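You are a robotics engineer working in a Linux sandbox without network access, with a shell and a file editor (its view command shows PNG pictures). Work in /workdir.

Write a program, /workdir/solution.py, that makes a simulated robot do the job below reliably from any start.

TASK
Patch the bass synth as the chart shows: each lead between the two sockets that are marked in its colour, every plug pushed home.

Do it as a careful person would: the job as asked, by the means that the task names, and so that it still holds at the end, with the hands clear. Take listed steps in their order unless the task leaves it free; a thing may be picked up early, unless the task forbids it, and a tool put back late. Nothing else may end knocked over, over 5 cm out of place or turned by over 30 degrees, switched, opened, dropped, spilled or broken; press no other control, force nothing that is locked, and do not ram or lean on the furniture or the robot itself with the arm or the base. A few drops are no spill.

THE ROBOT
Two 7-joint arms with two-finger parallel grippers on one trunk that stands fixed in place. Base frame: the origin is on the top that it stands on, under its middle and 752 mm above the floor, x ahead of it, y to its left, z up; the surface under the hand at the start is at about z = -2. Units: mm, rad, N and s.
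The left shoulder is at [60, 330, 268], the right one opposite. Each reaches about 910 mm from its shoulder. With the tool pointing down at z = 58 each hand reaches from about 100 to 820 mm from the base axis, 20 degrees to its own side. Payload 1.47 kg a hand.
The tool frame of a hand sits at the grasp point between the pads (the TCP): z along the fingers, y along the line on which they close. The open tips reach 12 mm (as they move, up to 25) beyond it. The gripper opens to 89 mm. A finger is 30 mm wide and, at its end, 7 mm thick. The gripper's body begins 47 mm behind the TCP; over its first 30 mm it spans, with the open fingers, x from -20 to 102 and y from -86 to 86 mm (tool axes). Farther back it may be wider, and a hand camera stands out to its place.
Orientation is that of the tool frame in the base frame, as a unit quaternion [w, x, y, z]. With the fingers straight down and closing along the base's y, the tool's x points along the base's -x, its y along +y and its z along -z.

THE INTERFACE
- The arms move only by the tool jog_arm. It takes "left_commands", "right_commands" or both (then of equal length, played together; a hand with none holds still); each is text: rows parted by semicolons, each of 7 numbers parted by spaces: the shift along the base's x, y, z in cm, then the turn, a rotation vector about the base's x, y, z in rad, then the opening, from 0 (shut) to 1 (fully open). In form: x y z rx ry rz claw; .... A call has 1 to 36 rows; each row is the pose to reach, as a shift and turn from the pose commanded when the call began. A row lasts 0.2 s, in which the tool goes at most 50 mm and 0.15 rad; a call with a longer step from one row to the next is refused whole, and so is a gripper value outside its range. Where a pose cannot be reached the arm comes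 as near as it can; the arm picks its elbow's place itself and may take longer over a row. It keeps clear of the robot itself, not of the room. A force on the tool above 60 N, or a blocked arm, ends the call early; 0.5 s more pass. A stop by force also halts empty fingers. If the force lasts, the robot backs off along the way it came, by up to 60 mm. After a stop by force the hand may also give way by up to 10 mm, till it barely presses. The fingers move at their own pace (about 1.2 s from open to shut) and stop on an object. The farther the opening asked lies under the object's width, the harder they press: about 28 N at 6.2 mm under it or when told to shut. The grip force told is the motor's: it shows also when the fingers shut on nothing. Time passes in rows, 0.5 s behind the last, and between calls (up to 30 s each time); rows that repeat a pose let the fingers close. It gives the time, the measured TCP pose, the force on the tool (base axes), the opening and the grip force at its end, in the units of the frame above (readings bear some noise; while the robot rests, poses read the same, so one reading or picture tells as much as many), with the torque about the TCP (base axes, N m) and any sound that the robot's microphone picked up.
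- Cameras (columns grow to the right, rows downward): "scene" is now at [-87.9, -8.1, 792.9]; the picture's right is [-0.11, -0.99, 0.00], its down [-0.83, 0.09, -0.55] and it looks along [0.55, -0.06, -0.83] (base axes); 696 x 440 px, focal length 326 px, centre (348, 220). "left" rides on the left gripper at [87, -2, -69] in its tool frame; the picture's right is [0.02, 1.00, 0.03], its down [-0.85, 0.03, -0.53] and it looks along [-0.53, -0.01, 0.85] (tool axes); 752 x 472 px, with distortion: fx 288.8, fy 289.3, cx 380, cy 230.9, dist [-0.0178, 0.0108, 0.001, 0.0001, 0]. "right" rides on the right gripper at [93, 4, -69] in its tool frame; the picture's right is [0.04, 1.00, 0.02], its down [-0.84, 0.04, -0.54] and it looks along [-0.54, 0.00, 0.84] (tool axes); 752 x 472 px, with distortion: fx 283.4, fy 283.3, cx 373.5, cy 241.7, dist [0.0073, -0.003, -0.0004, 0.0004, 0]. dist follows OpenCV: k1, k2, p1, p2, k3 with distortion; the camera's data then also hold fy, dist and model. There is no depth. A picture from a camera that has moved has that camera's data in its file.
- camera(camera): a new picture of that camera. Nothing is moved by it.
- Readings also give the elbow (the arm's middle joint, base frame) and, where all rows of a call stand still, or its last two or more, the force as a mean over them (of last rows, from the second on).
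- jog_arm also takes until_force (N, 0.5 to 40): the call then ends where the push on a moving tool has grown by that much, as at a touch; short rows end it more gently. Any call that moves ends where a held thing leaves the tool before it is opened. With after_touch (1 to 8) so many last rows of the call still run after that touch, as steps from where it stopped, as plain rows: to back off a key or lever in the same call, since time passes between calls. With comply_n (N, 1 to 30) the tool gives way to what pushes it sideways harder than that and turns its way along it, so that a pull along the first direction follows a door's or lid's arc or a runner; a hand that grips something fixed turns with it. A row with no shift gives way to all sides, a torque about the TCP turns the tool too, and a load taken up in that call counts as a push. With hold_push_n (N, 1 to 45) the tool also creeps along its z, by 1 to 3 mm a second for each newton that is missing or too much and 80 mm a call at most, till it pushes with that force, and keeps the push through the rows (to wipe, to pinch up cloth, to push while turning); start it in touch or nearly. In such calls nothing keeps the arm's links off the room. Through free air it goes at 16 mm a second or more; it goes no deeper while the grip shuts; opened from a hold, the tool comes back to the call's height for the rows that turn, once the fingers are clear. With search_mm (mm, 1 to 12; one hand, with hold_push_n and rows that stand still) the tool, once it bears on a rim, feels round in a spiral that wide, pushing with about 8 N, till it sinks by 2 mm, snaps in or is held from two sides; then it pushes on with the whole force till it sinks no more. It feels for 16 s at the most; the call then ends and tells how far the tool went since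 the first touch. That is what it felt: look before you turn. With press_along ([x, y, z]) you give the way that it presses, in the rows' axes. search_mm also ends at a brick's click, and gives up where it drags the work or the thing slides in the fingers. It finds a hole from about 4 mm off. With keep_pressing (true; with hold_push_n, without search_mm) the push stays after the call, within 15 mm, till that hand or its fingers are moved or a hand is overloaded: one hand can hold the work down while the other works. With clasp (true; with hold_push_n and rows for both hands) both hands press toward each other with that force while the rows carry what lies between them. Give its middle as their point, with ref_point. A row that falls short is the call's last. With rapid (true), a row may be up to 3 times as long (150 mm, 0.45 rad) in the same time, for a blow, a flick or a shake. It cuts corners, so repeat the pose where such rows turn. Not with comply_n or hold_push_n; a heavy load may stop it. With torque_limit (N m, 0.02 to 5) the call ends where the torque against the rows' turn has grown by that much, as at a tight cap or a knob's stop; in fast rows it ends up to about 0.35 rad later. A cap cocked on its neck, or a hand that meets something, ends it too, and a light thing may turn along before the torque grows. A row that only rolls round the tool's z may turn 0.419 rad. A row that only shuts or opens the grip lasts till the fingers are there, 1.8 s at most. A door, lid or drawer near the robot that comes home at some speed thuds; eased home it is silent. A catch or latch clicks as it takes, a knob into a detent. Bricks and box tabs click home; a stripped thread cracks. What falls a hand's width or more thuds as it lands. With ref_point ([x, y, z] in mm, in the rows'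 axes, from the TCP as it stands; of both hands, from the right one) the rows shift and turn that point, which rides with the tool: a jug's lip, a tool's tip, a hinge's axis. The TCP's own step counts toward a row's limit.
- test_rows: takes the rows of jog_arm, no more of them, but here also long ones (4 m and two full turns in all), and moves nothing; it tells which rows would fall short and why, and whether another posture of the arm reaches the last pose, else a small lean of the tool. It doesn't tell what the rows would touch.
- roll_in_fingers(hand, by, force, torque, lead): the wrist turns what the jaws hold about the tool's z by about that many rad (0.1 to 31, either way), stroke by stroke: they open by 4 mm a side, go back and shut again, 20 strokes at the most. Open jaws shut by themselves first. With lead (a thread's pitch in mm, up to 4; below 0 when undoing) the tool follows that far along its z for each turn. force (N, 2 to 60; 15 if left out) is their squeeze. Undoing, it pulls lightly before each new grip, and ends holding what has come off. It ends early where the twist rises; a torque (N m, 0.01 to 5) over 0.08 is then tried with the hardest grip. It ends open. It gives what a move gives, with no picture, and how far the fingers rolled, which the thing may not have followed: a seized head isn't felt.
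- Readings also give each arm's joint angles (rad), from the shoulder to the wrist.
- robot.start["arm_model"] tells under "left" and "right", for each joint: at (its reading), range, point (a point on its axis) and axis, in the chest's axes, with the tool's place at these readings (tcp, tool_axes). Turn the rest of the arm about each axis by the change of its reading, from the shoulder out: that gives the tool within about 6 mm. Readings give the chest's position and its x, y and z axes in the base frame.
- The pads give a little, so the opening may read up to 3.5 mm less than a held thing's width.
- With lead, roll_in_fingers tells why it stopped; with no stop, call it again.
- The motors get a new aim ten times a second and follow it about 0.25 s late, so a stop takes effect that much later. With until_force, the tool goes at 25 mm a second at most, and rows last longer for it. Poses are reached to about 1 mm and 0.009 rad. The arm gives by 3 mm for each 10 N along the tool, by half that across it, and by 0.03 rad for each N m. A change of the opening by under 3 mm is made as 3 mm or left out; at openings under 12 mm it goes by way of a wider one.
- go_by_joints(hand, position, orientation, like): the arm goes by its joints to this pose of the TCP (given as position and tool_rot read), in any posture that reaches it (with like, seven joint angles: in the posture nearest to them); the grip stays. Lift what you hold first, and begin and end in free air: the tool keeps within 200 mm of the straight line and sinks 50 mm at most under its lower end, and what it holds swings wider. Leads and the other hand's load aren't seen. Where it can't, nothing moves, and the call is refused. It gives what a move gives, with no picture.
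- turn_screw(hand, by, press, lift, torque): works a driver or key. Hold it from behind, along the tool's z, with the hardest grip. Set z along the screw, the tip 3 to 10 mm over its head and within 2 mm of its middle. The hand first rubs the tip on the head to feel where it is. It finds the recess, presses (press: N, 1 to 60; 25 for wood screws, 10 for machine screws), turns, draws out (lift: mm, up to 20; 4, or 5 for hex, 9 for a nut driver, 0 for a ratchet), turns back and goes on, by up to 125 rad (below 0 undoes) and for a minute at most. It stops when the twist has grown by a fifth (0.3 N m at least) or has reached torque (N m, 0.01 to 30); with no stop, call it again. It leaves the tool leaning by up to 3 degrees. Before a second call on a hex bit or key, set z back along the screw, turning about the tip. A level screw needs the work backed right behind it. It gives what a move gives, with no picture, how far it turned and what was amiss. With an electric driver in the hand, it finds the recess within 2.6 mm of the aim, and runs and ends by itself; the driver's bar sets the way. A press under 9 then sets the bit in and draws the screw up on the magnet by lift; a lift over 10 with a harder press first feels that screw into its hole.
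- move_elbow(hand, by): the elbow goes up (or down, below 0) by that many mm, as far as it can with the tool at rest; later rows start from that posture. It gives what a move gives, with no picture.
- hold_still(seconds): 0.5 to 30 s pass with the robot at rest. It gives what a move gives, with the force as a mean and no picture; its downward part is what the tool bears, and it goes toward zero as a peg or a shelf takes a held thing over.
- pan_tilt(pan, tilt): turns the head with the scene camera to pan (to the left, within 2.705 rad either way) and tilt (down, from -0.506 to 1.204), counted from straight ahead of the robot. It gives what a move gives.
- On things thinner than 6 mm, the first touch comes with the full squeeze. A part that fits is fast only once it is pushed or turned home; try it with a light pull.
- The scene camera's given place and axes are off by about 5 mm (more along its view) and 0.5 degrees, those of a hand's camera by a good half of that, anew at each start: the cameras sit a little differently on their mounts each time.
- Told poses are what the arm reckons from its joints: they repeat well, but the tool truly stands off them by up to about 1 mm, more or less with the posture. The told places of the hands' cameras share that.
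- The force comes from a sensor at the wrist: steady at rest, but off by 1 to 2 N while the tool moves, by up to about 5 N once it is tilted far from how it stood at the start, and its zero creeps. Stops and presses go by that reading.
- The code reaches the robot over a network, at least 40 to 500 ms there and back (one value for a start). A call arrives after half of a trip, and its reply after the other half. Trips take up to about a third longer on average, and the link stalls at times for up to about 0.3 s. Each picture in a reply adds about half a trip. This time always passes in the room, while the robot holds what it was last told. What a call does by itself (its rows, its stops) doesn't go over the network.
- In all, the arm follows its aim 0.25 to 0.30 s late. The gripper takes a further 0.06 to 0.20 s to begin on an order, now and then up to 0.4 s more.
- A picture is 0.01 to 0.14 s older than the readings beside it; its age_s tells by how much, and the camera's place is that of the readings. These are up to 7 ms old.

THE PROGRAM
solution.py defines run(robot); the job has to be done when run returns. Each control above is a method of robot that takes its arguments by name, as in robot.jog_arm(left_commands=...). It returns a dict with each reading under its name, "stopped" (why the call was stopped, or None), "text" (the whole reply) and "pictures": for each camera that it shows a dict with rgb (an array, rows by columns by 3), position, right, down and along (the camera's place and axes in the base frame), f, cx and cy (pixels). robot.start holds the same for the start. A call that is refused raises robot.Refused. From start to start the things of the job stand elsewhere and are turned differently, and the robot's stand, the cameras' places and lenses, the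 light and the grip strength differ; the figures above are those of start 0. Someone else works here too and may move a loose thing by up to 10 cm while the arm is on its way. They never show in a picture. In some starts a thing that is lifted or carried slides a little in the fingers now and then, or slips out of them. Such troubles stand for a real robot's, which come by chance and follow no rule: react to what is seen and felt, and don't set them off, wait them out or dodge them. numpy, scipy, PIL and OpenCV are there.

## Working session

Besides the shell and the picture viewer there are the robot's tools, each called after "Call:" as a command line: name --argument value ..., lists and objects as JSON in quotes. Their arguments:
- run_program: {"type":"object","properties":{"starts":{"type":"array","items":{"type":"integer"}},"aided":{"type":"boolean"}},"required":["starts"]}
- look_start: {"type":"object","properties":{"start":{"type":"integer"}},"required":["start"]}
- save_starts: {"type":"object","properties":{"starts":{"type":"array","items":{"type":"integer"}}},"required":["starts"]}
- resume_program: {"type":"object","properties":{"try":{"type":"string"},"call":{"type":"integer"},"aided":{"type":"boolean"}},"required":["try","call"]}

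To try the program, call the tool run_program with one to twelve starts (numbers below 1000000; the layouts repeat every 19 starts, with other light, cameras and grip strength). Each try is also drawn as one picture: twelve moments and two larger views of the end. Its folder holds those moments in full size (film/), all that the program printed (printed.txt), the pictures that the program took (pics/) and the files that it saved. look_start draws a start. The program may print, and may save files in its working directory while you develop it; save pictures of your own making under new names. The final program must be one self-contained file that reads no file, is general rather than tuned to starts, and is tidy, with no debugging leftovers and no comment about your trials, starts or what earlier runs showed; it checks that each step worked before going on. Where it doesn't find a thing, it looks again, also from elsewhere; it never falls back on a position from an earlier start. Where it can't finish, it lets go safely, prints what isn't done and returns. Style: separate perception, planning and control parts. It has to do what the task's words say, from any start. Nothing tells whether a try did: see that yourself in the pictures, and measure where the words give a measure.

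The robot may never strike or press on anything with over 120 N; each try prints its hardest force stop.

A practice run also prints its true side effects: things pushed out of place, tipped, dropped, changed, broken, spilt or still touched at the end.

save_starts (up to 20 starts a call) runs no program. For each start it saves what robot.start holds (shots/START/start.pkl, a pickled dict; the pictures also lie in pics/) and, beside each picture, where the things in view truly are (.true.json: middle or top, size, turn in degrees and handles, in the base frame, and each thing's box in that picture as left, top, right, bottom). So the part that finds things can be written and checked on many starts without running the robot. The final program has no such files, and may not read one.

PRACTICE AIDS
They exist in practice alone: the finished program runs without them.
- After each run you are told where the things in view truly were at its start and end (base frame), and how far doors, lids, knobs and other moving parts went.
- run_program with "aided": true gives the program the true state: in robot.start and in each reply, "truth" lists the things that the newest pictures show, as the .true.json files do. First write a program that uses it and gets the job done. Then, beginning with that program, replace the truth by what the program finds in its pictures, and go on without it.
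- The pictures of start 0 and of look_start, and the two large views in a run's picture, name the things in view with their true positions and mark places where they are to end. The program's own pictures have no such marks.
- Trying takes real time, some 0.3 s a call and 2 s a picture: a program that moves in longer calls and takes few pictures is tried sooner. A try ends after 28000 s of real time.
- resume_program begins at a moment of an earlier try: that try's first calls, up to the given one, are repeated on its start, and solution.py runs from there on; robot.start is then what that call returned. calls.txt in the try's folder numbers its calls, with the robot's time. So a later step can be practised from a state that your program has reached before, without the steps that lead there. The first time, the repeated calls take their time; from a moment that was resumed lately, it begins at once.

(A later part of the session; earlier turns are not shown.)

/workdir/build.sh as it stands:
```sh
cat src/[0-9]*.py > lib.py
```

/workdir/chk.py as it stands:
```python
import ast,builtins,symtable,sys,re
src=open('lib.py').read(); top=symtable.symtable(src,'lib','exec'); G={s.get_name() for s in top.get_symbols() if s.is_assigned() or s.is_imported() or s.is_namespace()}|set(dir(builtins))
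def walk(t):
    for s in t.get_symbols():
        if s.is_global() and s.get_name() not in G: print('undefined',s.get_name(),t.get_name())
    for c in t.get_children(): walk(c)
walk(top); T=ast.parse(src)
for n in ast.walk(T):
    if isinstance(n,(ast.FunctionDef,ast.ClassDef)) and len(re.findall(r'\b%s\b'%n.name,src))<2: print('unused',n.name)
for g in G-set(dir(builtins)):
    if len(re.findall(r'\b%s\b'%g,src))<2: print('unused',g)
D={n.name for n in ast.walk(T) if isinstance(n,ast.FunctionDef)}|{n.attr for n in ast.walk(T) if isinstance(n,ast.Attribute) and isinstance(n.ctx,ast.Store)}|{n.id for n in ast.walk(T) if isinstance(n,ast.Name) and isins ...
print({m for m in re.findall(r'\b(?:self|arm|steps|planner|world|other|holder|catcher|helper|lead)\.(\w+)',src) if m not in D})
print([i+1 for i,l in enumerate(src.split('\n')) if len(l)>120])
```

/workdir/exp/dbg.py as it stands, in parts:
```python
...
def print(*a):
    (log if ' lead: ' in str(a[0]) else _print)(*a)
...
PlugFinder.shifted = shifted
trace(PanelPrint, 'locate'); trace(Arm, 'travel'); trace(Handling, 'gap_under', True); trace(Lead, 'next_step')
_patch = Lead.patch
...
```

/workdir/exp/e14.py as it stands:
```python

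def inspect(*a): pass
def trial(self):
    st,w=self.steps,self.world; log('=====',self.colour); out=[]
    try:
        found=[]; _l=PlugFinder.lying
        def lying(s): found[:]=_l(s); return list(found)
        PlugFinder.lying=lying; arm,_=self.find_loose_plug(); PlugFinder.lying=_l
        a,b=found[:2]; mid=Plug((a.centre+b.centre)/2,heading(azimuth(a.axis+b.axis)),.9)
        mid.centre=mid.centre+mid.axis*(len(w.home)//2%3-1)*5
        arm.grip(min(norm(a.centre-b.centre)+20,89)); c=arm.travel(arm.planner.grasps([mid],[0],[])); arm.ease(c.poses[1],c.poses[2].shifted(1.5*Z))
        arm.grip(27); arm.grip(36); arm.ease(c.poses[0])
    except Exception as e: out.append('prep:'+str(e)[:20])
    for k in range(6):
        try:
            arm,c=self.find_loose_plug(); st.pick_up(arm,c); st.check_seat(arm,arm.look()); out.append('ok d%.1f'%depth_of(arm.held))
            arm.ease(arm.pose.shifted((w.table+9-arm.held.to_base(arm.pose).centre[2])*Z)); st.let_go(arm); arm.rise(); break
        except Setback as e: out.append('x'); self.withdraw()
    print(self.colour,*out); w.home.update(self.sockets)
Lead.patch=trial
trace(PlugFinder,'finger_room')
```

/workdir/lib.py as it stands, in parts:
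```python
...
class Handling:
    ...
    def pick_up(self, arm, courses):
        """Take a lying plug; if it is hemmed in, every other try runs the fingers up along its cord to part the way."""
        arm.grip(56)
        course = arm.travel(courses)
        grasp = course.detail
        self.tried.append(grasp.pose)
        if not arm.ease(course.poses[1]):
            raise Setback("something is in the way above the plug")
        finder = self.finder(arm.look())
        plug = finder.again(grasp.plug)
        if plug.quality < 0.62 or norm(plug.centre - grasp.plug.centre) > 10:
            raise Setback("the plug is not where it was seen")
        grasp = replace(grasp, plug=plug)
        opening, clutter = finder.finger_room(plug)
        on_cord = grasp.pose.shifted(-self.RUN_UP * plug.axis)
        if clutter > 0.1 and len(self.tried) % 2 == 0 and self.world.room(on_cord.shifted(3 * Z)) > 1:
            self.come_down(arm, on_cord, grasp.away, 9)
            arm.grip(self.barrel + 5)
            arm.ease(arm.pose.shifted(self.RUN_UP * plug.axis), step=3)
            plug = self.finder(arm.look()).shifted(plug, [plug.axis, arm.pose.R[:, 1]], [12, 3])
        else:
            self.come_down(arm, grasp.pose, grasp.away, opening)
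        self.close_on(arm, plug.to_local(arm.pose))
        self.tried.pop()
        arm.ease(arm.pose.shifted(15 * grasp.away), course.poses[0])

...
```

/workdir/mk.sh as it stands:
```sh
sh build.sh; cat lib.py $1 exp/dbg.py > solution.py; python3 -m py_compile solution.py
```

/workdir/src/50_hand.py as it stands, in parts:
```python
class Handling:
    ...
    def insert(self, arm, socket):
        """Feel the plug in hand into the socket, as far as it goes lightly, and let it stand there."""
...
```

```bash
cd /workdir && sed -i '$ d' exp/e14.py && sed -i "s/^trace(PanelPrint, 'locate');/trace(PlugFinder, 'finger_room'); trace(PanelPrint, 'locate');/" exp/dbg.py && sh mk.sh exp/e14.py && (cd /tmp && python3 -c "import sys; sys.path.insert(0,'/workdir'); import solution; print('ok')") && tail -3 exp/e14.py && sed -n 140,176p src/13_plugs.py && sed -n 1,52p src/50_hand.py && grep -n "def grasps" -A45 src/21_plan.py
```

```text
ok
        except Setback as e: out.append('x'); self.withdraw()
    print(self.colour,*out); w.home.update(self.sockets)
Lead.patch=trial
    def _settle(self, plug):
        """The best fit near this plug; it is taken to lie flat unless another placing fits clearly better."""
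        if self._seen(plug.centre[None]).sum() > 1:
            plug = self._polish(plug, np.diag([1.5, 1.5, 2.5]), 0.14 * square_to(plug.axis))
        flat = Plug(np.r_[plug.centre[:2], self.world.floor(plug.centre) + self.radius], heading(azimuth(plug.axis)))
        flat = self._polish(flat, [2 * X, 2 * Y], [0.1 * np.cross(Z, flat.axis)])
        return flat if flat.quality > plug.quality - 0.04 or plug.centre[2] < flat.centre[2] + 3 else plug

    def _thickness(self, view):
        mask = (view.cover(self.colour) * view.open > 0.5).astype(np.uint8)
        return cv2.GaussianBlur(cv2.distanceTransform(mask, cv2.DIST_L2, cv2.DIST_MASK_PRECISE), (0, 0), 1)

    def _thick_spots(self, view):
        """Pixels where the colour is too wide for a cord."""
        thickness, spots = self._thickness(view), []
        for row, col in peaks(thickness[20:-20, 20:-20], 2.5, 10) + 20:
            point = view.at_height([col, row], self.world.table + self.radius)
            size = thickness[row, col] * view.depth(point) / view.focal[0] / self.radius
            if 0.62 < size < 2 and self.world.synth.outside(point) < 560 and point[0] > 120:
                spots.append((-view.chroma[row, col], col, row))
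        return [np.array(spot[1:]) for spot in sorted(spots)[:14]]

    def _along_ray(self, view, pixel):
        """The best of many placings along the ray through a pixel."""
        levels = self.world.table + self.radius + np.arange(0, 140, CASE_HEIGHT * self.world.scale / 16)
        centres = np.array([view.at_height(pixel, z) for z in levels])
        filled = np.array([other.sample(layer, centres) > 0.5 for other, layer in zip(self.views, self.layers)])
        likely = (filled | ~self._seen(centres)).all(0) & (self.world.distance(centres) > 0)
        likely[0] = True
        axes = [slanting(yaw, rise) for yaw in range(0, 360, 15) for rise in (0, 30, -30, -65)]
        return self._best(centres[likely], axes, (-7, -3.5, 0, 3.5, 7))


def shows_bare(view, synth, socket):
    """Whether the socket's mouth shows, which a plug that is home would hide."""
    points = synth.socket(socket) + 2.5 * heading(np.arange(0, 360, 45)) + 2 * Z
    return view.sample(view.open, points).min() > 0.5 and view.sample(view.any_lead(), points).mean() < 0.3


class Handling:
    """The single steps with the plugs of one lead.  Each checks its own result and raises Setback if it failed.

    `tried` are grasps that failed; `misses` counts the tries of each arm with the plug it holds, and the pushes
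    at each socket; `snapped` are the sockets whose plugs were heard to snap in.
    """

    LOOSE_GRIP = 8.0
    SHOULDER = 23.0
    RUN_UP = 32.0
    TAPS = 20

    def __init__(self, world, panel, colour):
        self.world, self.panel, self.colour = world, panel, colour
        self.barrel = 2 * BARREL_RADIUS * world.scale
        self.tried, self.misses, self.snapped = [], Counter(), set()

    def finder(self, *views, gripped=False):
        return PlugFinder(views, self.colour, self.world, gripped)

    def follow_synth(self, *views):
        """Find the synth anew in the pictures; true if it shows."""
        synth, match = self.panel.locate(views, self.world.synth)
        if match > 0.6:
            self.world.synth = synth
        return match > 0.6

    def check_synth(self, arm, view):
        """Make sure that the synth still stands where the hand is heading; if it doesn't show, step back and look."""
        before = self.world.synth.point(SOCKET_VU)
        if self.follow_synth(view):
            if norm(self.world.synth.point(SOCKET_VU) - before).max() < 15:
                return
        else:
            for _ in range(2):
                pose = arm.pose
                arm.ease(Pose(pose.p + 25 * (behind(pose) + Z), turn(pose.R[:, 1], 18) @ pose.R), escorted=True)
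                if self.follow_synth(arm.look()):
                    break
        raise Setback("the synth has moved")

    def close_on(self, arm, held):
        """Shut the fingers and note how the plug sits in them."""
        self.pinch(arm)
        arm.held = Plug(held.centre * [1, 0, 1], unit(held.axis * [1, 0, 1]))
        self.misses[arm] = 0

    def pinch(self, arm):
        arm.grip(0)
        if abs(arm.width - self.barrel) > 2.2:
92:    def grasps(self, plugs, clutters, tried):
93-        """From high above down onto a lying plug; clutter beside it and poses like those tried before are avoided."""
94-        world, options = self.world, []
95-        for plug, clutter in zip(plugs, clutters):
96-            flat = plug.axis[2] == 0
97-            for lean, roll in itertools.product((60, 56, 30, 0, -30, 150, 180, 210),
98-                                                (0, 8, -8) if flat else range(-160, 181, 20)):
99-                grasp = Grasp(plug, seat(lean, BARREL_RADIUS * world.scale - 0.7 if flat else 7), roll)
100-                pose = grasp.pose
101-                hover = pose.shifted(45 * grasp.away)
102-                if pose.R[2, 2] > -0.3 or (room := min(world.room(pose.shifted(3 * Z)), world.room(hover))) < 1:
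103-                    continue
104-                cost = 4 * (not can_insert(grasp.held)) + 0.3 * (lean == 56) + (14 if flat else 2) * abs(pose.R[2, 1])
105-                cost += 14 * clutter + 8 * max(0.85 - plug.quality, 0) + 6 * ramp(room, 4.5, 2)
106-                cost += sum(1 + 3 * (norm(rotvec(old.R @ pose.R.T)) < 0.3)
107-                            for old in tried if norm(old.p - pose.p) < 25)
108-                options.append(([world.clear_of_cords(hover.shifted(80 * Z)), hover, pose], cost, grasp))
109-        return self.courses(sorted(options, key=lambda option: option[1])[:30])
110-
111-    def dangles(self, held, pose, spot, misses):
112-        """Up from the pose with the plug in hand, and across until the lead's other plug hangs at the spot."""
113-        options, best_facing = [], (60, 110, 25)[misses % 3]
114-        for facing, tilt, flip in itertools.product(range(-30, 121, 30), (45, 60, 75, 90), (0, 1)):
115-            R = attitude(-self.sign * facing + 180 * flip, -tilt if flip else tilt)
116-            pin = R @ held.axis
117-            bend = np.arccos(np.clip(pin[2], -1, 1)) / (np.pi / 2)
118-            if bend > 1.2:
119-                continue
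120-            hang = 75 * bend * heading(azimuth(pin)) + (CORD + BARREL + 2 * SLEEVE - 37 * bend ** 2) * Z
121-            end = Pose(spot + self.world.scale * hang - R @ held.centre, R)
122-            for share in (1, 0.75, 0.5):
123-                hoisted = end.shifted(share * (pose.p - end.p) * [1, 1, 0])
124-                options.append(([hoisted, end], 2 * (1 - share) + abs(facing - best_facing) / 45, None))
125-        upright = hand_on(Plug(spot, -Z), CATCH_SEAT, self.world.synth.yaw + 180 + 20 * self.sign)
126-        courses = self.courses(options)
127-        for later in sorted(self.courses([([upright], 0, None)]), key=lambda course: course.cost)[:1]:
128-            for course in courses:
129-                course.cost += max(joint_distance(course.last, later.last) - 2, 0)
130-        return courses
131-
132-    def _at_socket(self, held, socket, way_in, margin=2.0, asides=range(-90, 61, 6)):
133-        """Through the poses `way_in(pose, swivel)` to the pose in which the plug stands in the socket.
134-
135-        The hand may be swivelled while it is high up, where its wrist would else be at the end of its range.
136-        """
137-        synth, options = self.world.synth, []
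```

Call:
run_program --starts '[1,8,11,12,14]'

```text
start 1: the program ran to its end; ended at 864 s after 462 calls; force stops 0; side effects: none; picture: runs/036_start1/film.png
truly, at the start (base frame, mm): red patch lead middle [496.0, -439.0, -6.0]; red jack plug middle [377.0, -389.0, -2.0], turned -124.0 degrees; red jack plug middle [400.0, -355.0, -2.0], turned -126.0 degrees; yellow patch lead middle [512.0, -193.0, -6.0]; yellow jack plug middle [386.0, -225.0, -2.0], turned -88.0 degrees; yellow jack plug middle [384.0, -183.0, -2.0], turned -90.0 degrees; green patch lead middle [523.0, -294.0, -6.0]; green jack plug middle [395.0, -302.0, -2.0], turned -98.0 degrees; green jack plug middle [400.0, -261.0, -2.0], turned -100.0 degrees; blue patch lead middle [355.0, 409.0, -6.0]; blue jack plug middle [385.0, 284.0, -2.0], turned 2.0 degrees; blue jack plug middle [344.0, 282.0, -2.0], turned 0.0 degrees; orange patch lead middle [436.0, 420.0, -6.0]; orange jack plug middle [461.0, 293.0, -2.0], turned 0.0 degrees; orange jack plug middle [420.0, 293.0, -2.0], turned -2.0 degrees; purple patch lead middle [559.0, 393.0, -6.0]
truly, at the end (base frame, mm): red patch lead middle [489.0, -430.0, -6.0]; red jack plug middle [369.0, -376.0, -2.0], turned -124.0 degrees; red jack plug middle [391.0, -361.0, -2.0], turned -121.0 degrees; yellow patch lead middle [498.0, -193.0, -6.0]; yellow jack plug middle [377.0, -206.0, -2.0], turned -97.0 degrees; yellow jack plug middle [366.0, -180.0, -2.0], turned -93.0 degrees; green patch lead middle [510.0, -292.0, -6.0]; green jack plug middle [387.0, -281.0, -2.0], turned -107.0 degrees; green jack plug middle [386.0, -255.0, -2.0], turned -103.0 degrees; blue patch lead middle [347.0, 387.0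, -6.0]; blue jack plug middle [382.0, 269.0, -2.0], turned 2.0 degrees; blue jack plug middle [359.0, 258.0, -2.0], turned 6.0 degrees; orange patch lead middle [436.0, 411.0, -6.0]; orange jack plug middle [439.0, 289.0, -2.0], turned -11.0 degrees; orange jack plug middle [414.0, 282.0, -2.0], turned -7.0 degrees; purple patch lead middle [555.0, 383.0, -6.0]
yellow x ok d-5.0
purple x x x ok d9.3
green x ok d-4.7
orange x ok d-6.1
blue x x x ok d10.1
red x ok d-4.9
All leads are patched.
real 1064 s, cpu 46 s, 249 MB

start 8: the program ran to its end; ended at 1470 s after 705 calls; force stops 0; side effects: none; picture: runs/036_start8/film.png
truly, at the start (base frame, mm): red patch lead middle [549.0, -287.0, 3.0]; red jack plug middle [420.0, -290.0, 6.0], turned -101.0 degrees; red jack plug middle [428.0, -249.0, 6.0], turned -102.0 degrees; yellow patch lead middle [575.0, -89.0, 3.0]; yellow jack plug middle [447.0, -98.0, 6.0], turned -98.0 degrees; yellow jack plug middle [453.0, -58.0, 6.0], turned -99.0 degrees; green patch lead middle [543.0, -166.0, 3.0]; green jack plug middle [416.0, -186.0, 6.0], turned -93.0 degrees; green jack plug middle [419.0, -144.0, 6.0], turned -95.0 degrees; blue patch lead middle [368.0, 547.0, 2.0]; blue jack plug middle [373.0, 419.0, 6.0], turned -9.0 degrees; blue jack plug middle [332.0, 425.0, 6.0], turned -11.0 degrees; orange patch lead middle [417.0, 537.0, 5.0]; orange jack plug middle [452.0, 414.0, 6.0], turned 4.0 degrees; orange jack plug middle [412.0, 411.0, 6.0], turned 4.0 degrees; purple patch lead middle [622.0, 493.0, 3.0]
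truly, at the end (base frame, mm): red patch lead middle [547.0, -277.0, 3.0]; red jack plug middle [423.0, -253.0, 6.0], turned -109.0 degrees; red jack plug middle [427.0, -240.0, 6.0], turned -106.0 degrees; yellow patch lead middle [572.0, -80.0, 3.0]; yellow jack plug middle [449.0, -61.0, 6.0], turned -108.0 degrees; yellow jack plug middle [451.0, -47.0, 6.0], turned -107.0 degrees; green patch lead middle [531.0, -164.0, 3.0]; green jack plug middle [401.0, -176.0, 6.0], turned -96.0 degrees; green jack plug middle [410.0, -154.0, 6.0], turned -92.0 degrees; blue patch lead middle [358.0, 547.0, 2.0]; blue jack plug middle [335.0, 424.0, 6.0], turned -17.0 degrees; blue jack plug middle [321.0, 427.0, 6.0], turned -16.0 degrees; orange patch lead middle [417.0, 530.0, 4.0]; orange jack plug middle [433.0, 406.0, 6.0], turned -2.0 degrees; orange jack plug middle [420.0, 405.0, 6.0], turned 4.0 degrees; purple patch lead middle [615.0, 485.0, 3.0]
yellow x x x x x x
purple x ok d5.6
green x x x ok d10.0
orange x x x x x x
blue x x x x x x
red x x x x x x
All leads are patched.
real 1591 s, cpu 107 s, 249 MB

start 11: the program ran to its end; ended at 1473 s after 676 calls; force stops 0; side effects: none; picture: runs/036_start11/film.png
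truly, at the start (base frame, mm): red patch lead middle [543.0, -577.0, -5.0]; red jack plug middle [416.0, -574.0, -1.0], turned -103.0 degrees; red jack plug middle [425.0, -534.0, -1.0], turned -105.0 degrees; yellow patch lead middle [513.0, -379.0, -5.0]; yellow jack plug middle [387.0, -393.0, -1.0], turned -96.0 degrees; yellow jack plug middle [391.0, -352.0, -1.0], turned -97.0 degrees; green patch lead middle [487.0, -447.0, -4.0]; green jack plug middle [361.0, -467.0, -1.0], turned -93.0 degrees; green jack plug middle [363.0, -425.0, -1.0], turned -94.0 degrees; blue patch lead middle [362.0, 190.0, -5.0]; blue jack plug middle [384.0, 64.0, -1.0], turned -2.0 degrees; blue jack plug middle [342.0, 66.0, -1.0], turned -4.0 degrees; orange patch lead middle [445.0, 240.0, -4.0]; orange jack plug middle [460.0, 114.0, -1.0], turned -3.0 degrees; orange jack plug middle [418.0, 116.0, -1.0], turned -6.0 degrees; purple patch lead middle [509.0, 214.0, -4.0]
truly, at the end (base frame, mm): red patch lead middle [540.0, -572.0, -5.0]; red jack plug middle [418.0, -547.0, -1.0], turned -111.0 degrees; red jack plug middle [421.0, -534.0, -1.0], turned -110.0 degrees; yellow patch lead middle [506.0, -377.0, -5.0]; yellow jack plug middle [385.0, -373.0, -1.0], turned -104.0 degrees; yellow jack plug middle [380.0, -347.0, -1.0], turned -102.0 degrees; green patch lead middle [481.0, -444.0, -5.0]; green jack plug middle [358.0, -438.0, -1.0], turned -102.0 degrees; green jack plug middle [357.0, -425.0, -1.0], turned -100.0 degrees; blue patch lead middle [356.0, 186.0, -5.0]; blue jack plug middle [360.0, 62.0, -1.0], turned -8.0 degrees; blue jack plug middle [347.0, 61.0, -1.0], turned -6.0 degrees; orange patch lead middle [451.0, 234.0, -4.0]; orange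 jack plug middle [434.0, 114.0, -1.0], turned -14.0 degrees; orange jack plug middle [420.0, 111.0, -1.0], turned -12.0 degrees; purple patch lead middle [531.0, 209.0, -4.0]
yellow x ok d9.7
purple x x x x x ok d5.8
green x x x x x x
orange x x x x x x
blue x x x x x x
red x x x x x x
All leads are patched.
real 1566 s, cpu 71 s, 241 MB

start 12: the program ran to its end; ended at 1022 s after 486 calls; force stops 0; side effects: none; picture: runs/036_start12/film.png
truly, at the start (base frame, mm): red patch lead middle [442.0, -427.0, -5.0]; red jack plug middle [317.0, -386.0, -1.0], turned -119.0 degrees; red jack plug middle [336.0, -350.0, -1.0], turned -121.0 degrees; yellow patch lead middle [545.0, -226.0, -5.0]; yellow jack plug middle [414.0, -236.0, -1.0], turned -96.0 degrees; yellow jack plug middle [418.0, -195.0, -1.0], turned -98.0 degrees; green patch lead middle [505.0, -289.0, -4.0]; green jack plug middle [375.0, -308.0, -1.0], turned -93.0 degrees; green jack plug middle [377.0, -267.0, -1.0], turned -94.0 degrees; blue patch lead middle [359.0, 388.0, -5.0]; blue jack plug middle [395.0, 261.0, -1.0], turned 5.0 degrees; blue jack plug middle [354.0, 258.0, -1.0], turned 4.0 degrees; orange patch lead middle [457.0, 412.0, -5.0]; orange jack plug middle [475.0, 281.0, -1.0], turned -3.0 degrees; orange jack plug middle [434.0, 283.0, -1.0], turned -4.0 degrees; purple patch lead middle [634.0, 411.0, -5.0]
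truly, at the end (base frame, mm): red patch lead middle [432.0, -416.0, -5.0]; red jack plug middle [305.0, -366.0, -1.0], turned -121.0 degrees; red jack plug middle [328.0, -351.0, -1.0], turned -117.0 degrees; yellow patch lead middle [526.0, -221.0, -5.0]; yellow jack plug middle [392.0, -217.0, -1.0], turned -99.0 degrees; yellow jack plug middle [404.0, -198.0, -1.0], turned -96.0 degrees; green patch lead middle [495.0, -293.0, -5.0]; green jack plug middle [369.0, -297.0, -1.0], turned -100.0 degrees; green jack plug middle [363.0, -271.0, -1.0], turned -97.0 degrees; blue patch lead middle [359.0, 375.0, -5.0]; blue jack plug middle [376.0, 253.0, -1.0], turned -4.0 degrees; blue jack plug middle [350.0, 239.0, -1.0], turned -3.0 degrees; orange patch lead middle [453.0, 403.0, -5.0]; orange jack plug middle [454.0, 279.0, -1.0], turned -10.0 degrees; orange jack plug middle [427.0, 271.0, -1.0], turned -9.0 degrees; purple patch lead middle [630.0, 403.0, -5.0]
yellow x ok d6.0
purple x x ok d6.1
green x ok d-1.0
orange x x ok d6.6
blue x ok d9.0
red x ok d8.0
All leads are patched.
real 1268 s, cpu 100 s, 249 MB

start 14: the program ran to its end; ended at 1297 s after 554 calls; force stops 0; side effects: none; picture: runs/036_start14/film.png
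truly, at the start (base frame, mm): red patch lead middle [455.0, -397.0, 2.0]; red jack plug middle [329.0, -369.0, 6.0], turned -114.0 degrees; red jack plug middle [346.0, -331.0, 6.0], turned -116.0 degrees; yellow patch lead middle [577.0, -183.0, 4.0]; yellow jack plug middle [451.0, -208.0, 6.0], turned -91.0 degrees; yellow jack plug middle [452.0, -167.0, 6.0], turned -92.0 degrees; green patch lead middle [487.0, -165.0, 2.0]; green jack plug middle [363.0, -198.0, 6.0], turned -87.0 degrees; green jack plug middle [361.0, -156.0, 6.0], turned -88.0 degrees; blue patch lead middle [368.0, 459.0, 2.0]; blue jack plug middle [380.0, 331.0, 6.0], turned -7.0 degrees; blue jack plug middle [339.0, 336.0, 6.0], turned -8.0 degrees; orange patch lead middle [437.0, 436.0, 3.0]; orange jack plug middle [461.0, 310.0, 6.0], turned -1.0 degrees; orange jack plug middle [420.0, 311.0, 6.0], turned -2.0 degrees; purple patch lead middle [570.0, 447.0, 2.0]
truly, at the end (base frame, mm): red patch lead middle [447.0, -390.0, 2.0]; red jack plug middle [334.0, -345.0, 6.0], turned -123.0 degrees; red jack plug middle [338.0, -319.0, 6.0], turned -121.0 degrees; yellow patch lead middle [571.0, -183.0, 4.0]; yellow jack plug middle [449.0, -222.0, 6.0], turned -85.0 degrees; yellow jack plug middle [446.0, -188.0, 6.0], turned -80.0 degrees; green patch lead middle [469.0, -168.0, 2.0]; green jack plug middle [356.0, -231.0, 6.0], turned -72.0 degrees; green jack plug middle [355.0, -207.0, 6.0], turned -67.0 degrees; blue patch lead middle [360.0, 450.0, 2.0]; blue jack plug middle [370.0, 320.0, 6.0], turned -6.0 degrees; blue jack plug middle [347.0, 331.0, 6.0], turned -2.0 degrees; orange patch lead middle [428.0, 422.0, 2.0]; orange jack plug middle [452.0, 296.0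, 6.0], turned -1.0 degrees; orange jack plug middle [428.0, 298.0, 6.0], turned 4.0 degrees; purple patch lead middle [551.0, 439.0, 2.0]
yellow x ok d-4.8
purple x x x x x ok d9.8
green x x x x x ok d9.9
orange x x x ok d-1.2
blue x ok d9.9
red x ok d10.0
All leads are patched.
real 1482 s, cpu 70 s, 248 MB
```

```bash
cd /workdir && cp lib_034.py solution.py; awk '/===== yellow/{c++} c>=1' runs/036_start8/log.txt | grep -v 'travel<\|rise<\|swing<' | cut -c1-220 | head -120
```

```text
===== yellow
===== yellow
   > travel = Course(cost 0.0 None q [ 0.7 -0.8 -0.   2.7 -0.3  0.9  0.8] z [ 0.3  0.  -0.9])
   pic v0032_find_loose_plug 56.0
   > travel = Course(cost 0.0 None q [ 1.1 -0.6  0.   2.6 -0.4  1.   1.2] z [ 0.3  0.  -0.9])
   pic v0034_find_loose_plug 58.7
   > locate = [Synth([489.9 147.3  58.9] -8.1) 0.95]
   > lying = [Plug([461.5 -59.3   6. ] [-0.99, 0.16, 0.0] q0.94) Plug([456.  -99.3   6. ] [-0.99, 0.15, 0.0] q0.93)]
   > finger_room = [28 0.00]
   > finger_room = [28 0.00]
#35 64.9 r grip<patch_synth [273.8, -73.5, 242.5] F [-0.1, 0.1, -0.1] w 59.8   
   > travel = Course(cost 2.9 Grasp(Plug([463.7 -80.1   6. ] [-0.99, 0.16, 0.0] q0.90) lean 60 roll -8) q [ 0.2  0.9  0.2  1.1  0.4  2.  -2.7] z [-0.8  0.2 -0.5])
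#38 77.5 r  [477.7, -85.3, 27.5] F [-0.3, 0.0, 1.0] w 59.8 M [-0.09, -0.05, 0.08]  {'until_force': 4.0} ['stopped in row 5 (right hand): FORCE']
   pic v0039_ease 77.5
#41 79.9 r grip<patch_synth [477.6, -85.2, 27.6] F [-0.8, 0.4, 0.7] w 27.3   
#42 81.1 r grip<patch_synth [477.7, -85.2, 27.6] F [-0.7, 0.1, 0.7] w 36.0   
#43 86.8 r  [478.2, -91.3, 149.5] F [-0.7, -0.1, 0.1] w 36.0  {'until_force': 4.0} 
#44 88.6 r grip<find_loose_plug [477.7, -91.1, 149.5] F [-0.6, 0.1, 0.1] w 88.9   
   > travel = Course(cost 0.0 None q [ 0.7 -0.8 -0.   2.7 -0.3  0.9  0.8] z [ 0.3  0.  -0.9])
   pic v0047_find_loose_plug 94.5
   > travel = Course(cost 0.0 None q [ 1.  -0.6  0.   2.6 -0.4  1.   1.2] z [ 0.3  0.  -0.9])
   pic v0049_find_loose_plug 96.4
   > locate = [Synth([489.9 147.   58.9] -8.1) 0.95]
   > lying = [Plug([455.3 -87.7   6. ] [-0.99, 0.17, 0.0] q0.74)]
   > finger_room = [44 0.08]
#50 102.7 r grip<pick_up [274.6, -75.0, 243.0] F [-0.1, 0.1, 0.3] w 56.0   
   > travel = Course(cost 2.5 Grasp(Plug([455.3 -87.7   6. ] [-0.99, 0.17, 0.0] q0.74) lean 60 roll 0) q [ 0.2  0.9  0.1  1.1  0.4  2.1 -2.6] z [-0.9  0.1 -0.5])
#53 112.9 r pick_up [469.9, -90.3, 70.8] F [-0.3, -0.1, 0.2] w 56.0  {'until_force': 4.0} 
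   pic v0054_pick_up 112.9
   > again = Plug([454.4 -87.7   6. ] [-0.99, 0.16, 0.0] q0.81)
   > finger_room = [44 0.09]
#55 114.7 r grip<come_down<pick_up [470.0, -90.4, 71.0] F [-0.3, 0.1, 0.2] w 44.1   
#56 116.3 r come_down<pick_up [470.0, -90.2, 39.9] F [-0.4, 0.0, 0.2] w 44.1   
#57 120.3 r come_down<pick_up [469.2, -89.4, 24.2] F [-0.6, -0.2, 1.1] w 44.1 M [-0.02, -0.02, 0.06]  {'until_force': 3} ['stopped in row 16 (right hand): FORCE']
#58 121.2 r come_down<pick_up [469.6, -90.5, 25.1] F [-0.4, 0.1, 0.1] w 44.1   
#59 127.1 r grip<pinch<close_on [469.4, -90.0, 24.9] F [-0.4, 0.0, -0.1] w 26.2   
#60 128.8 r grip<let_go<pinch [469.4, -90.0, 24.9] F [-0.5, 0.0, 0.1] w 34.3   
#61 131.2 r rise [468.9, -90.0, 64.7] F [-0.3, 0.0, 0.3] w 34.3 M [-0.06, -0.06, 0.08]  {'until_force': 4.0} 
#62 132.9 r grip<find_loose_plug [469.0, -89.9, 64.5] F [-0.3, 0.0, 0.2] w 88.9   
   > travel = Course(cost 0.0 None q [ 0.7 -0.8 -0.   2.7 -0.3  0.9  0.8] z [ 0.3  0.  -0.9])
   pic v0065_find_loose_plug 138.8
   > travel = Course(cost 0.0 None q [ 1.  -0.6  0.   2.6 -0.4  1.   1.2] z [ 0.3  0.  -0.9])
   pic v0067_find_loose_plug 140.6
   > locate = [Synth([489.9 147.3  58.9] -8.1) 0.95]
   > lying = [Plug([455.7 -81.2   6. ] [-0.99, 0.14, 0.0] q0.74)]
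   > finger_room = [44 0.06]
#68 147.7 r grip<pick_up [274.5, -74.9, 242.6] F [0.0, 0.1, 0.0] w 56.0   
   > travel = Course(cost 6.8 Grasp(Plug([455.7 -81.2   6. ] [-0.99, 0.14, 0.0] q0.74) lean -150 roll 0) q [ 0.5 -0.1  0.1  2.5 -0.8  0.5  1.5] z [ 0.5 -0.1 -0.9])
#70 153.3 r pick_up [457.9, -82.2, 73.6] F [0.2, 0.2, 0.0] w 56.0  {'until_force': 4.0} 
   pic v0071_pick_up 153.3
   > again = Plug([454.9 -80.3   6. ] [-0.99, 0.14, 0.0] q0.79)
   > finger_room = [44 0.07]
#72 155.2 r grip<come_down<pick_up [458.0, -82.1, 73.9] F [0.2, 0.1, 0.2] w 44.1   
#73 156.7 r come_down<pick_up [457.5, -80.2, 43.2] F [0.3, 0.3, 0.1] w 44.1   
#74 160.7 r come_down<pick_up [457.1, -80.4, 27.4] F [0.3, 0.3, 0.3] w 44.1 M [-0.02, 0.0, -0.05]  {'until_force': 3} ['stopped in row 16 (right hand): FORCE']
#75 161.7 r come_down<pick_up [457.1, -80.4, 28.4] F [0.1, 0.3, 0.1] w 44.1   
#76 167.5 r grip<pinch<close_on [457.0, -80.0, 28.5] F [0.0, 0.0, 1.4] w 26.9   
#77 169.2 r grip<let_go<pinch [457.0, -80.0, 28.5] F [0.1, 0.2, 0.1] w 34.3   
#78 171.8 r rise [456.4, -80.8, 67.8] F [0.1, 0.1, -0.1] w 34.3 M [0.01, -0.02, -0.04]  {'until_force': 4.0} 
#79 173.5 r grip<find_loose_plug [456.5, -80.8, 67.9] F [0.3, 0.1, -0.1] w 88.9   
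   > travel = Course(cost 0.0 None q [ 0.7 -0.8 -0.   2.7 -0.3  0.9  0.8] z [ 0.3  0.  -0.9])
   pic v0082_find_loose_plug 177.5
   > travel = Course(cost 0.0 None q [ 1.  -0.6  0.   2.6 -0.4  1.   1.2] z [ 0.3  0.  -0.9])
   pic v0084_find_loose_plug 180.2
   > locate = [Synth([490.  147.3  58.9] -8.1) 0.95]
   > lying = [Plug([455.7 -74.2   6. ] [-0.99, 0.15, 0.0] q0.74)]
   > finger_room = [44 0.06]
#85 187.3 r grip<pick_up [274.7, -74.7, 242.4] F [-0.1, 0.1, 0.2] w 55.6   
   > travel = Course(cost 7.8 Grasp(Plug([455.7 -74.2   6. ] [-0.99, 0.15, 0.0] q0.74) lean 180 roll 0) q [ 0.6  0.1  0.   2.2 -0.   0.9  0.7] z [-0.  0. -1.])
#87 193.1 r pick_up [457.6, -73.6, 69.6] F [0.1, -0.1, -0.3] w 55.6  {'until_force': 4.0} 
   pic v0088_pick_up 193.1
   > again = Plug([455.4 -73.5   6. ] [-0.99, 0.15, 0.0] q0.79)
   > finger_room = [44 0.09]
#89 194.9 r grip<come_down<pick_up [457.5, -74.0, 69.5] F [-0.1, 0.0, 0.0] w 43.8   
#90 196.5 r come_down<pick_up [456.9, -73.2, 39.7] F [0.0, 0.0, 0.0] w 43.8   
#91 200.5 r come_down<pick_up [456.8, -73.3, 23.1] F [-0.2, 0.1, 0.4] w 43.8 M [-0.03, -0.03, 0.0]  {'until_force': 3} ['stopped in row 16 (right hand): FORCE']
#92 201.5 r come_down<pick_up [456.7, -73.1, 24.2] F [-0.1, 0.0, 0.0] w 43.8   
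#93 207.3 r grip<pinch<close_on [456.9, -73.6, 24.6] F [0.5, -0.1, 1.7] w 26.2   
#94 208.7 r grip<let_go<pinch [456.9, -73.4, 24.1] F [-0.2, 1.0, 1.5] w 33.9   
#95 211.2 r rise [456.5, -73.8, 64.0] F [-0.1, 0.3, 0.1] w 34.3 M [-0.04, -0.04, -0.01]  {'until_force': 4.0} 
#96 213.0 r grip<find_loose_plug [456.4, -73.8, 63.8] F [0.0, 0.1, 0.0] w 88.5   
   > travel = Course(cost 0.0 None q [ 0.7 -0.8 -0.   2.7 -0.3  0.9  0.8] z [ 0.3  0.  -0.9])
   pic v0099_find_loose_plug 217.0
   > travel = Course(cost 0.0 None q [ 1.  -0.6  0.   2.6 -0.4  1.   1.2] z [ 0.3  0.  -0.9])
   pic v0101_find_loose_plug 219.6
   > locate = [Synth([490.  147.3  58.9] -8.1) 0.95]
   > lying = [Plug([456.4 -67.8   6. ] [-0.99, 0.17, 0.0] q0.74)]
   > finger_room = [44 0.07]
#102 227.1 r grip<pick_up [275.0, -74.4, 242.8] F [0.0, 0.2, -0.1] w 55.6   
   > travel = Course(cost 10.4 Grasp(Plug([456.4 -67.8   6. ] [-0.99, 0.17, 0.0] q0.74) lean 0 roll 0) q [ 0.6  0.1  0.   2.1 -0.   0.9 -2.4] z [ 0.  0. -1.])
#104 236.0 r pick_up [457.8, -67.7, 69.4] F [-0.1, 0.2, 0.1] w 55.6  {'until_force': 4.0} 
   pic v0105_pick_up 236.0
   > again = Plug([455.7 -67.5   6. ] [-0.99, 0.17, 0.0] q0.69)
   > finger_room = [44 0.10]
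#106 237.9 r grip<come_down<pick_up [457.9, -67.6, 69.7] F [0.0, 0.0, 0.2] w 43.8   
#107 239.4 r come_down<pick_up [457.3, -68.0, 39.8] F [-0.3, 0.1, -0.1] w 43.8   
#108 243.6 r come_down<pick_up [457.3, -68.0, 23.2] F [-0.1, 0.1, 0.3] w 43.8 M [-0.02, -0.05, -0.01]  {'until_force': 3} ['stopped in row 17 (right hand): FORCE']
#109 244.6 r come_down<pick_up [457.3, -68.0, 23.9] F [0.0, 0.1, 0.0] w 43.8   
#110 250.5 r grip<pinch<close_on [457.5, -68.1, 24.2] F [0.1, -0.6, 1.7] w 26.2   
#111 251.7 r grip<let_go<pinch [457.6, -68.3, 23.8] F [-0.3, -1.0, 2.0] w 34.3   
#112 254.0 r rise [457.2, -67.9, 63.7] F [0.0, 0.2, 0.1] w 34.3 M [-0.03, -0.02, -0.01]  {'until_force': 4.0} 
#113 255.8 r grip<find_loose_plug [457.1, -68.0, 63.4] F [-0.2, 0.2, 0.0] w 88.5   
   > travel = Course(cost 0.0 None q [ 0.7 -0.8 -0.   2.7 -0.3  0.9  0.8] z [ 0.3  0.  -0.9])
   pic v0116_find_loose_plug 261.4
   > travel = Course(cost 0.0 None q [ 1.  -0.6  0.   2.6 -0.4  1.   1.2] z [ 0.3  0.  -0.9])
   pic v0118_find_loose_plug 263.3
   > locate = [Synth([490.  147.   58.9] -8.1) 0.95]
   > lying = [Plug([457.4 -62.5   6. ] [-0.98, 0.17, 0.0] q0.75)]
   > finger_room = [44 0.07]
#119 271.1 r grip<pick_up [274.8, -74.6, 242.6] F [-0.2, 0.2, 0.1] w 55.6   
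   > travel = Course(cost 10.7 Grasp(Plug([457.4 -62.5   6. ] [-0.98, 0.17, 0.0] q0.75) lean 150 roll -8) q [ 0.4  0.4 -0.   1.8  0.4  1.4  0.4] z [-0.5  0.2 -0.9])
#122 279.9 r pick_up [457.0, -71.7, 72.7] F [-0.7, 0.1, 0.1] w 55.6  {'until_force': 4.0} 
   pic v0123_pick_up 279.9
   > again = Plug([458.  -61.7   6. ] [-0.98, 0.17, 0.0] q0.81)
   > finger_room = [44 0.10]
#124 281.8 r grip<come_down<pick_up [457.0, -71.7, 72.6] F [-0.6, -0.2, 0.0] w 43.8   
#125 283.3 r come_down<pick_up [457.4, -66.9, 43.4] F [-0.4, 0.2, -0.1] w 43.8   
#126 286.9 r come_down<pick_up [458.4, -65.0, 30.7] F [-0.6, -0.3, 0.9] w 43.8 M [-0.07, -0.06, 0.02]  {'until_force': 3} ['stopped in row 14 (right hand): FORCE']
#127 287.9 r come_down<pick_up [458.4, -65.0, 31.9] F [-0.3, 0.1, 0.0] w 43.8   
#128 293.7 r grip<pinch<close_on [458.5, -65.0, 32.2] F [-0.4, 0.7, 2.0] w 26.9   
```

```bash
cd /workdir && cat t45.py; ls runs/036_start8 | grep pick_up | head -30
```

```text
from off import *
ims=[]
for a in sys.argv[1:]:
    f=sorted(glob.glob('runs/'+a))[0]
    im=(cv2.imread(f)[...,::-1] if f.endswith('png') else load(f).rgb); im=cv2.resize(im,(600,377)); cv2.putText(im,f[9:],(4,16),0,.5,(255,255,0),1); ims.append(im)
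while len(ims)%3: ims.append(0*ims[0])
cv2.imwrite('v/t.jpg',np.vstack([np.hstack(ims[i:i+3]) for i in range(0,len(ims),3)])[...,::-1])
v0054_pick_up.pkl
v0071_pick_up.pkl
v0088_pick_up.pkl
v0105_pick_up.pkl
v0123_pick_up.pkl
v0141_pick_up.pkl
v0176_pick_up.pkl
v0198_pick_up.pkl
v0205_pick_up.pkl
v0237_pick_up.pkl
v0254_pick_up.pkl
v0270_pick_up.pkl
v0287_pick_up.pkl
v0294_pick_up.pkl
v0326_pick_up.pkl
v0344_pick_up.pkl
v0361_pick_up.pkl
v0378_pick_up.pkl
v0405_pick_up.pkl
v0486_pick_up.pkl
v0505_pick_up.pkl
v0523_pick_up.pkl
v0540_pick_up.pkl
v0559_pick_up.pkl
v0578_pick_up.pkl
v0609_pick_up.pkl
v0626_pick_up.pkl
v0643_pick_up.pkl
v0660_pick_up.pkl
v0678_pick_up.pkl
```

```bash
cd /workdir && cat > t50.py <<'E'
import glob,re
for d in sorted(glob.glob('runs/036_*')):
    L=open(d+'/log.txt').read().split('\n'); out=[]; col=None; run=False; fr=''
    for l in L:
        if l.startswith('=====') and l[6:]!=col: col=l[6:]; out.append('\n  '+col)
        if '> finger_room' in l: fr=l.split('=')[1].strip()
        if 'grip<come_down' in l: run=float(re.search(r' w ([\d.]+)',l)[1])<15
        if 'grip<pinch<close_on' in l: out.append(('RUN' if run else 'n')+fr+'w'+re.search(r' w ([\d.]+)',l)[1])
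    print(d,*out)
E
python3 t50.py; ls runs/036_start8 | grep -v '^v' ; grep -il 'minutes\|UTC' runs/036_start*/*.txt
```

```text
runs/036_start1 
  yellow n[44 0.10]w27.1 RUN[44 0.10]w13.5 
  purple n[44 0.08]w27.1 n[44 0.10]w27.1 n[44 0.08]w27.1 RUN[44 0.12]w13.5 
  green n[44 0.09]w27.1 RUN[44 0.11]w13.5 
  orange n[44 0.09]w27.1 RUN[44 0.10]w13.9 
  blue n[44 0.10]w27.1 n[44 0.09]w27.1 RUN[44 0.12]w12.9 
  red n[44 0.10]w27.1 RUN[44 0.11]w13.5
runs/036_start11 
  yellow n[44 0.09]w25.9 RUN[44 0.12]w13.3 
  purple n[44 0.09]w25.9 n[44 0.08]w25.9 n[44 0.09]w25.9 RUN[44 0.16]w5.8 n[22 0.28]w0.0 RUN[22 0.30]w13.3 
  green n[44 0.12]w25.9 n[44 0.09]w25.9 n[44 0.12]w25.9 n[44 0.09]w25.9 n[44 0.07]w25.9 n[44 0.08]w25.9 
  orange n[44 0.09]w26.3 n[44 0.11]w25.9 n[44 0.07]w25.9 n[44 0.07]w25.9 
  blue n[44 0.09]w25.9 n[44 0.07]w25.9 n[44 0.10]w25.9 n[44 0.08]w25.9 n[44 0.08]w25.9 n[44 0.09]w25.9 
  red n[44 0.10]w25.9 n[44 0.09]w25.9 n[44 0.06]w25.9 n[44 0.07]w25.9 n[44 0.09]w25.9 n[44 0.10]w25.9
runs/036_start12 
  yellow n[44 0.19]w29.6 RUN[44 0.18]w14.8 
  purple n[44 0.13]w29.6 RUN[44 0.16]w14.8 
  green n[44 0.16]w29.6 RUN[44 0.12]w14.8 
  orange n[44 0.16]w29.6 RUN[44 0.16]w14.8 
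  blue n[44 0.17]w29.6 RUN[44 0.18]w14.8 
  red n[44 0.15]w29.6 RUN[44 0.22]w14.8
runs/036_start14 
  yellow n[44 0.47]w0.0 RUN[22 0.26]w13.2 
  purple n[44 0.09]w26.4 n[44 0.07]w26.4 n[44 0.08]w26.1 n[44 0.08]w26.1 n[44 0.12]w26.4 RUN[44 0.12]w13.2 
  green n[44 0.12]w26.4 n[44 0.08]w26.4 n[44 0.09]w26.4 n[44 0.09]w26.4 n[44 0.08]w26.4 RUN[44 0.11]w13.2 
  orange n[44 0.09]w26.4 n[44 0.07]w26.4 n[44 0.11]w26.4 RUN[44 0.10]w13.2 
  blue n[44 0.10]w26.4 RUN[44 0.11]w13.2 
  red n[44 0.09]w26.4 RUN[44 0.13]w13.2
runs/036_start8 
  yellow n[44 0.09]w26.2 n[44 0.07]w26.9 n[44 0.09]w26.2 n[44 0.10]w26.2 n[44 0.10]w26.9 n[44 0.06]w26.2 
  purple n[44 0.09]w26.9 RUN[44 0.10]w13.3 
  green n[44 0.08]w26.9 n[44 0.08]w26.2 n[44 0.07]w26.9 RUN[44 0.11]w13.3 
  orange n[44 0.09]w26.2 n[44 0.08]w26.2 n[44 0.09]w26.2 n[44 0.10]w26.2 n[44 0.09]w26.9 
  blue n[44 0.11]w26.9 n[44 0.08]w26.9 n[44 0.10]w26.2 n[44 0.09]w26.9 n[44 0.07]w26.9 n[44 0.07]w26.9 
  red n[44 0.09]w26.2 n[44 0.08]w26.2 n[44 0.10]w26.9 n[44 0.09]w26.9 n[44 0.08]w26.9 n[44 0.08]w26.9
calls.txt
film
film.png
log.txt
pics
printed.txt
solution.py
```

```bash
cd /workdir && sed -i 's/if clutter > 0.1 and len(self.tried) % 2 == 0/if clutter > 0.05 and len(self.tried) % 2 == 0/' src/50_hand.py && sh build.sh && python3 chk.py; awk 'length>120' lib.py; grep -n "def depth_of" -A12 lib.py; grep -n "def can_insert" -A6 lib.py; grep -h "Grasp(\|grip<pinch<close_on\|=====" runs/036_start1/log.txt | sed -E 's/.*(lean -?[0-9]+).*/\1/; s/^#.* (w [0-9.]+).*/\1/' | tr '\n' ';'; cat simall.sh; time sh simall.sh 0 18 2>&1 | tail -30
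```

```text
set()
[]
1116:def depth_of(held):
1117-    """How far the fingers reach past the axis of a plug that points out of them."""
1118-    return np.cross(held.centre - [-FINGER_HALF, 0, fingertip(0)], Y) @ held.axis
1119-
1120-
1121-def can_insert(held):
1122-    """Whether a plug so held can be stood upright in a socket with the hand clear of the panel."""
1123-    return held.axis[0] > 0 and held.axis[2] > 0.79 and 0 < depth_of(held) < 22
1124-
1125-
1126-def behind(pose):
1127-    """The level direction toward the camera's side of the hand."""
1128-    return heading(azimuth(pose.R[:, 0]))
1121:def can_insert(held):
1122-    """Whether a plug so held can be stood upright in a socket with the hand clear of the panel."""
1123-    return held.axis[0] > 0 and held.axis[2] > 0.79 and 0 < depth_of(held) < 22
1124-
1125-
1126-def behind(pose):
1127-    """The level direction toward the camera's side of the hand."""
===== yellow;===== yellow;lean 60;lean 56;w 27.1;lean 180;w 13.5;===== purple;===== purple;lean 60;lean 60;w 27.1;lean -150;w 27.1;lean 180;w 27.1;lean 150;w 13.5;===== green;===== green;lean 60;lean 60;w 27.1;lean 180;w 13.5;===== orange;===== orange;lean 60;lean 60;w 27.1;lean -150;w 13.9;===== blue;===== blue;lean 60;lean 60;w 27.1;lean -30;lean -150;w 27.1;lean 150;w 12.9;===== red;===== red;lean 60;lean 60;w 27.1;lean 180;w 13.5;# simall.sh from to
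sh build.sh; export NOBUILD=1
python3 sim.py $(seq $1 2 $2) > v/s1.txt 2>&1 & python3 sim.py $(seq $(($1+1)) 2 $2) > v/s2.txt 2>&1; wait
sort -n v/s1.txt v/s2.txt | sed 's/the right arm found no way/R-noway/g; s/the left arm found no way/L-noway/g' | cut -c1-${3:-330}
0 OK 325c 1121s cpu11 110MB
1 OK 327c 1121s cpu13 117MB
2 OK 352c 1185s cpu13 110MB y:setdown(v-123 u232 end u232)=-1@set_down r:setdown(v-86 u370 end u370)=-1@set_down
3 OK 331c 1131s cpu16 117MB
4 OK 349c 1205s cpu16 121MB y:hand=-3@come_down y:setdown(v-64 u237 end u237)=-1@set_down
5 OK 331c 1142s cpu13 117MB
6 OK 333c 1160s cpu14 121MB
7 OK 326c 1150s cpu13 117MB
8 OK 314c 1120s cpu13 128MB p:housing=-6@back_out
9 OK 319c 1112s cpu13 124MB
10 OK 329c 1130s cpu13 128MB
11 OK 315c 1113s cpu18 127MB
12 OK 325c 1144s cpu15 128MB
13 OK 319c 1079s cpu13 127MB
14 OK 319c 1101s cpu14 128MB
15 OK 325c 1096s cpu14 127MB
16 OK 326c 1134s cpu17 133MB [red:L-noway@hand_over]x1
17 OK 341c 1177s cpu13 127MB y:setdown(v-114 u263 end u263)=-1@set_down
18 OK 326c 1132s cpu12 133MB
real	2m18.440s
user	4m21.122s
sys	0m0.549s
```

```bash
cd /workdir && sh build.sh && cp lib.py solution.py && cp lib.py lib_037.py && rm -rf src_old10 && cp -r src src_old10 && (cd /tmp && python3 -c "import sys; sys.path.insert(0,'/workdir'); import solution; print('ok')") && grep -c "pickle\|open(" solution.py
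```

```text
ok
0
```

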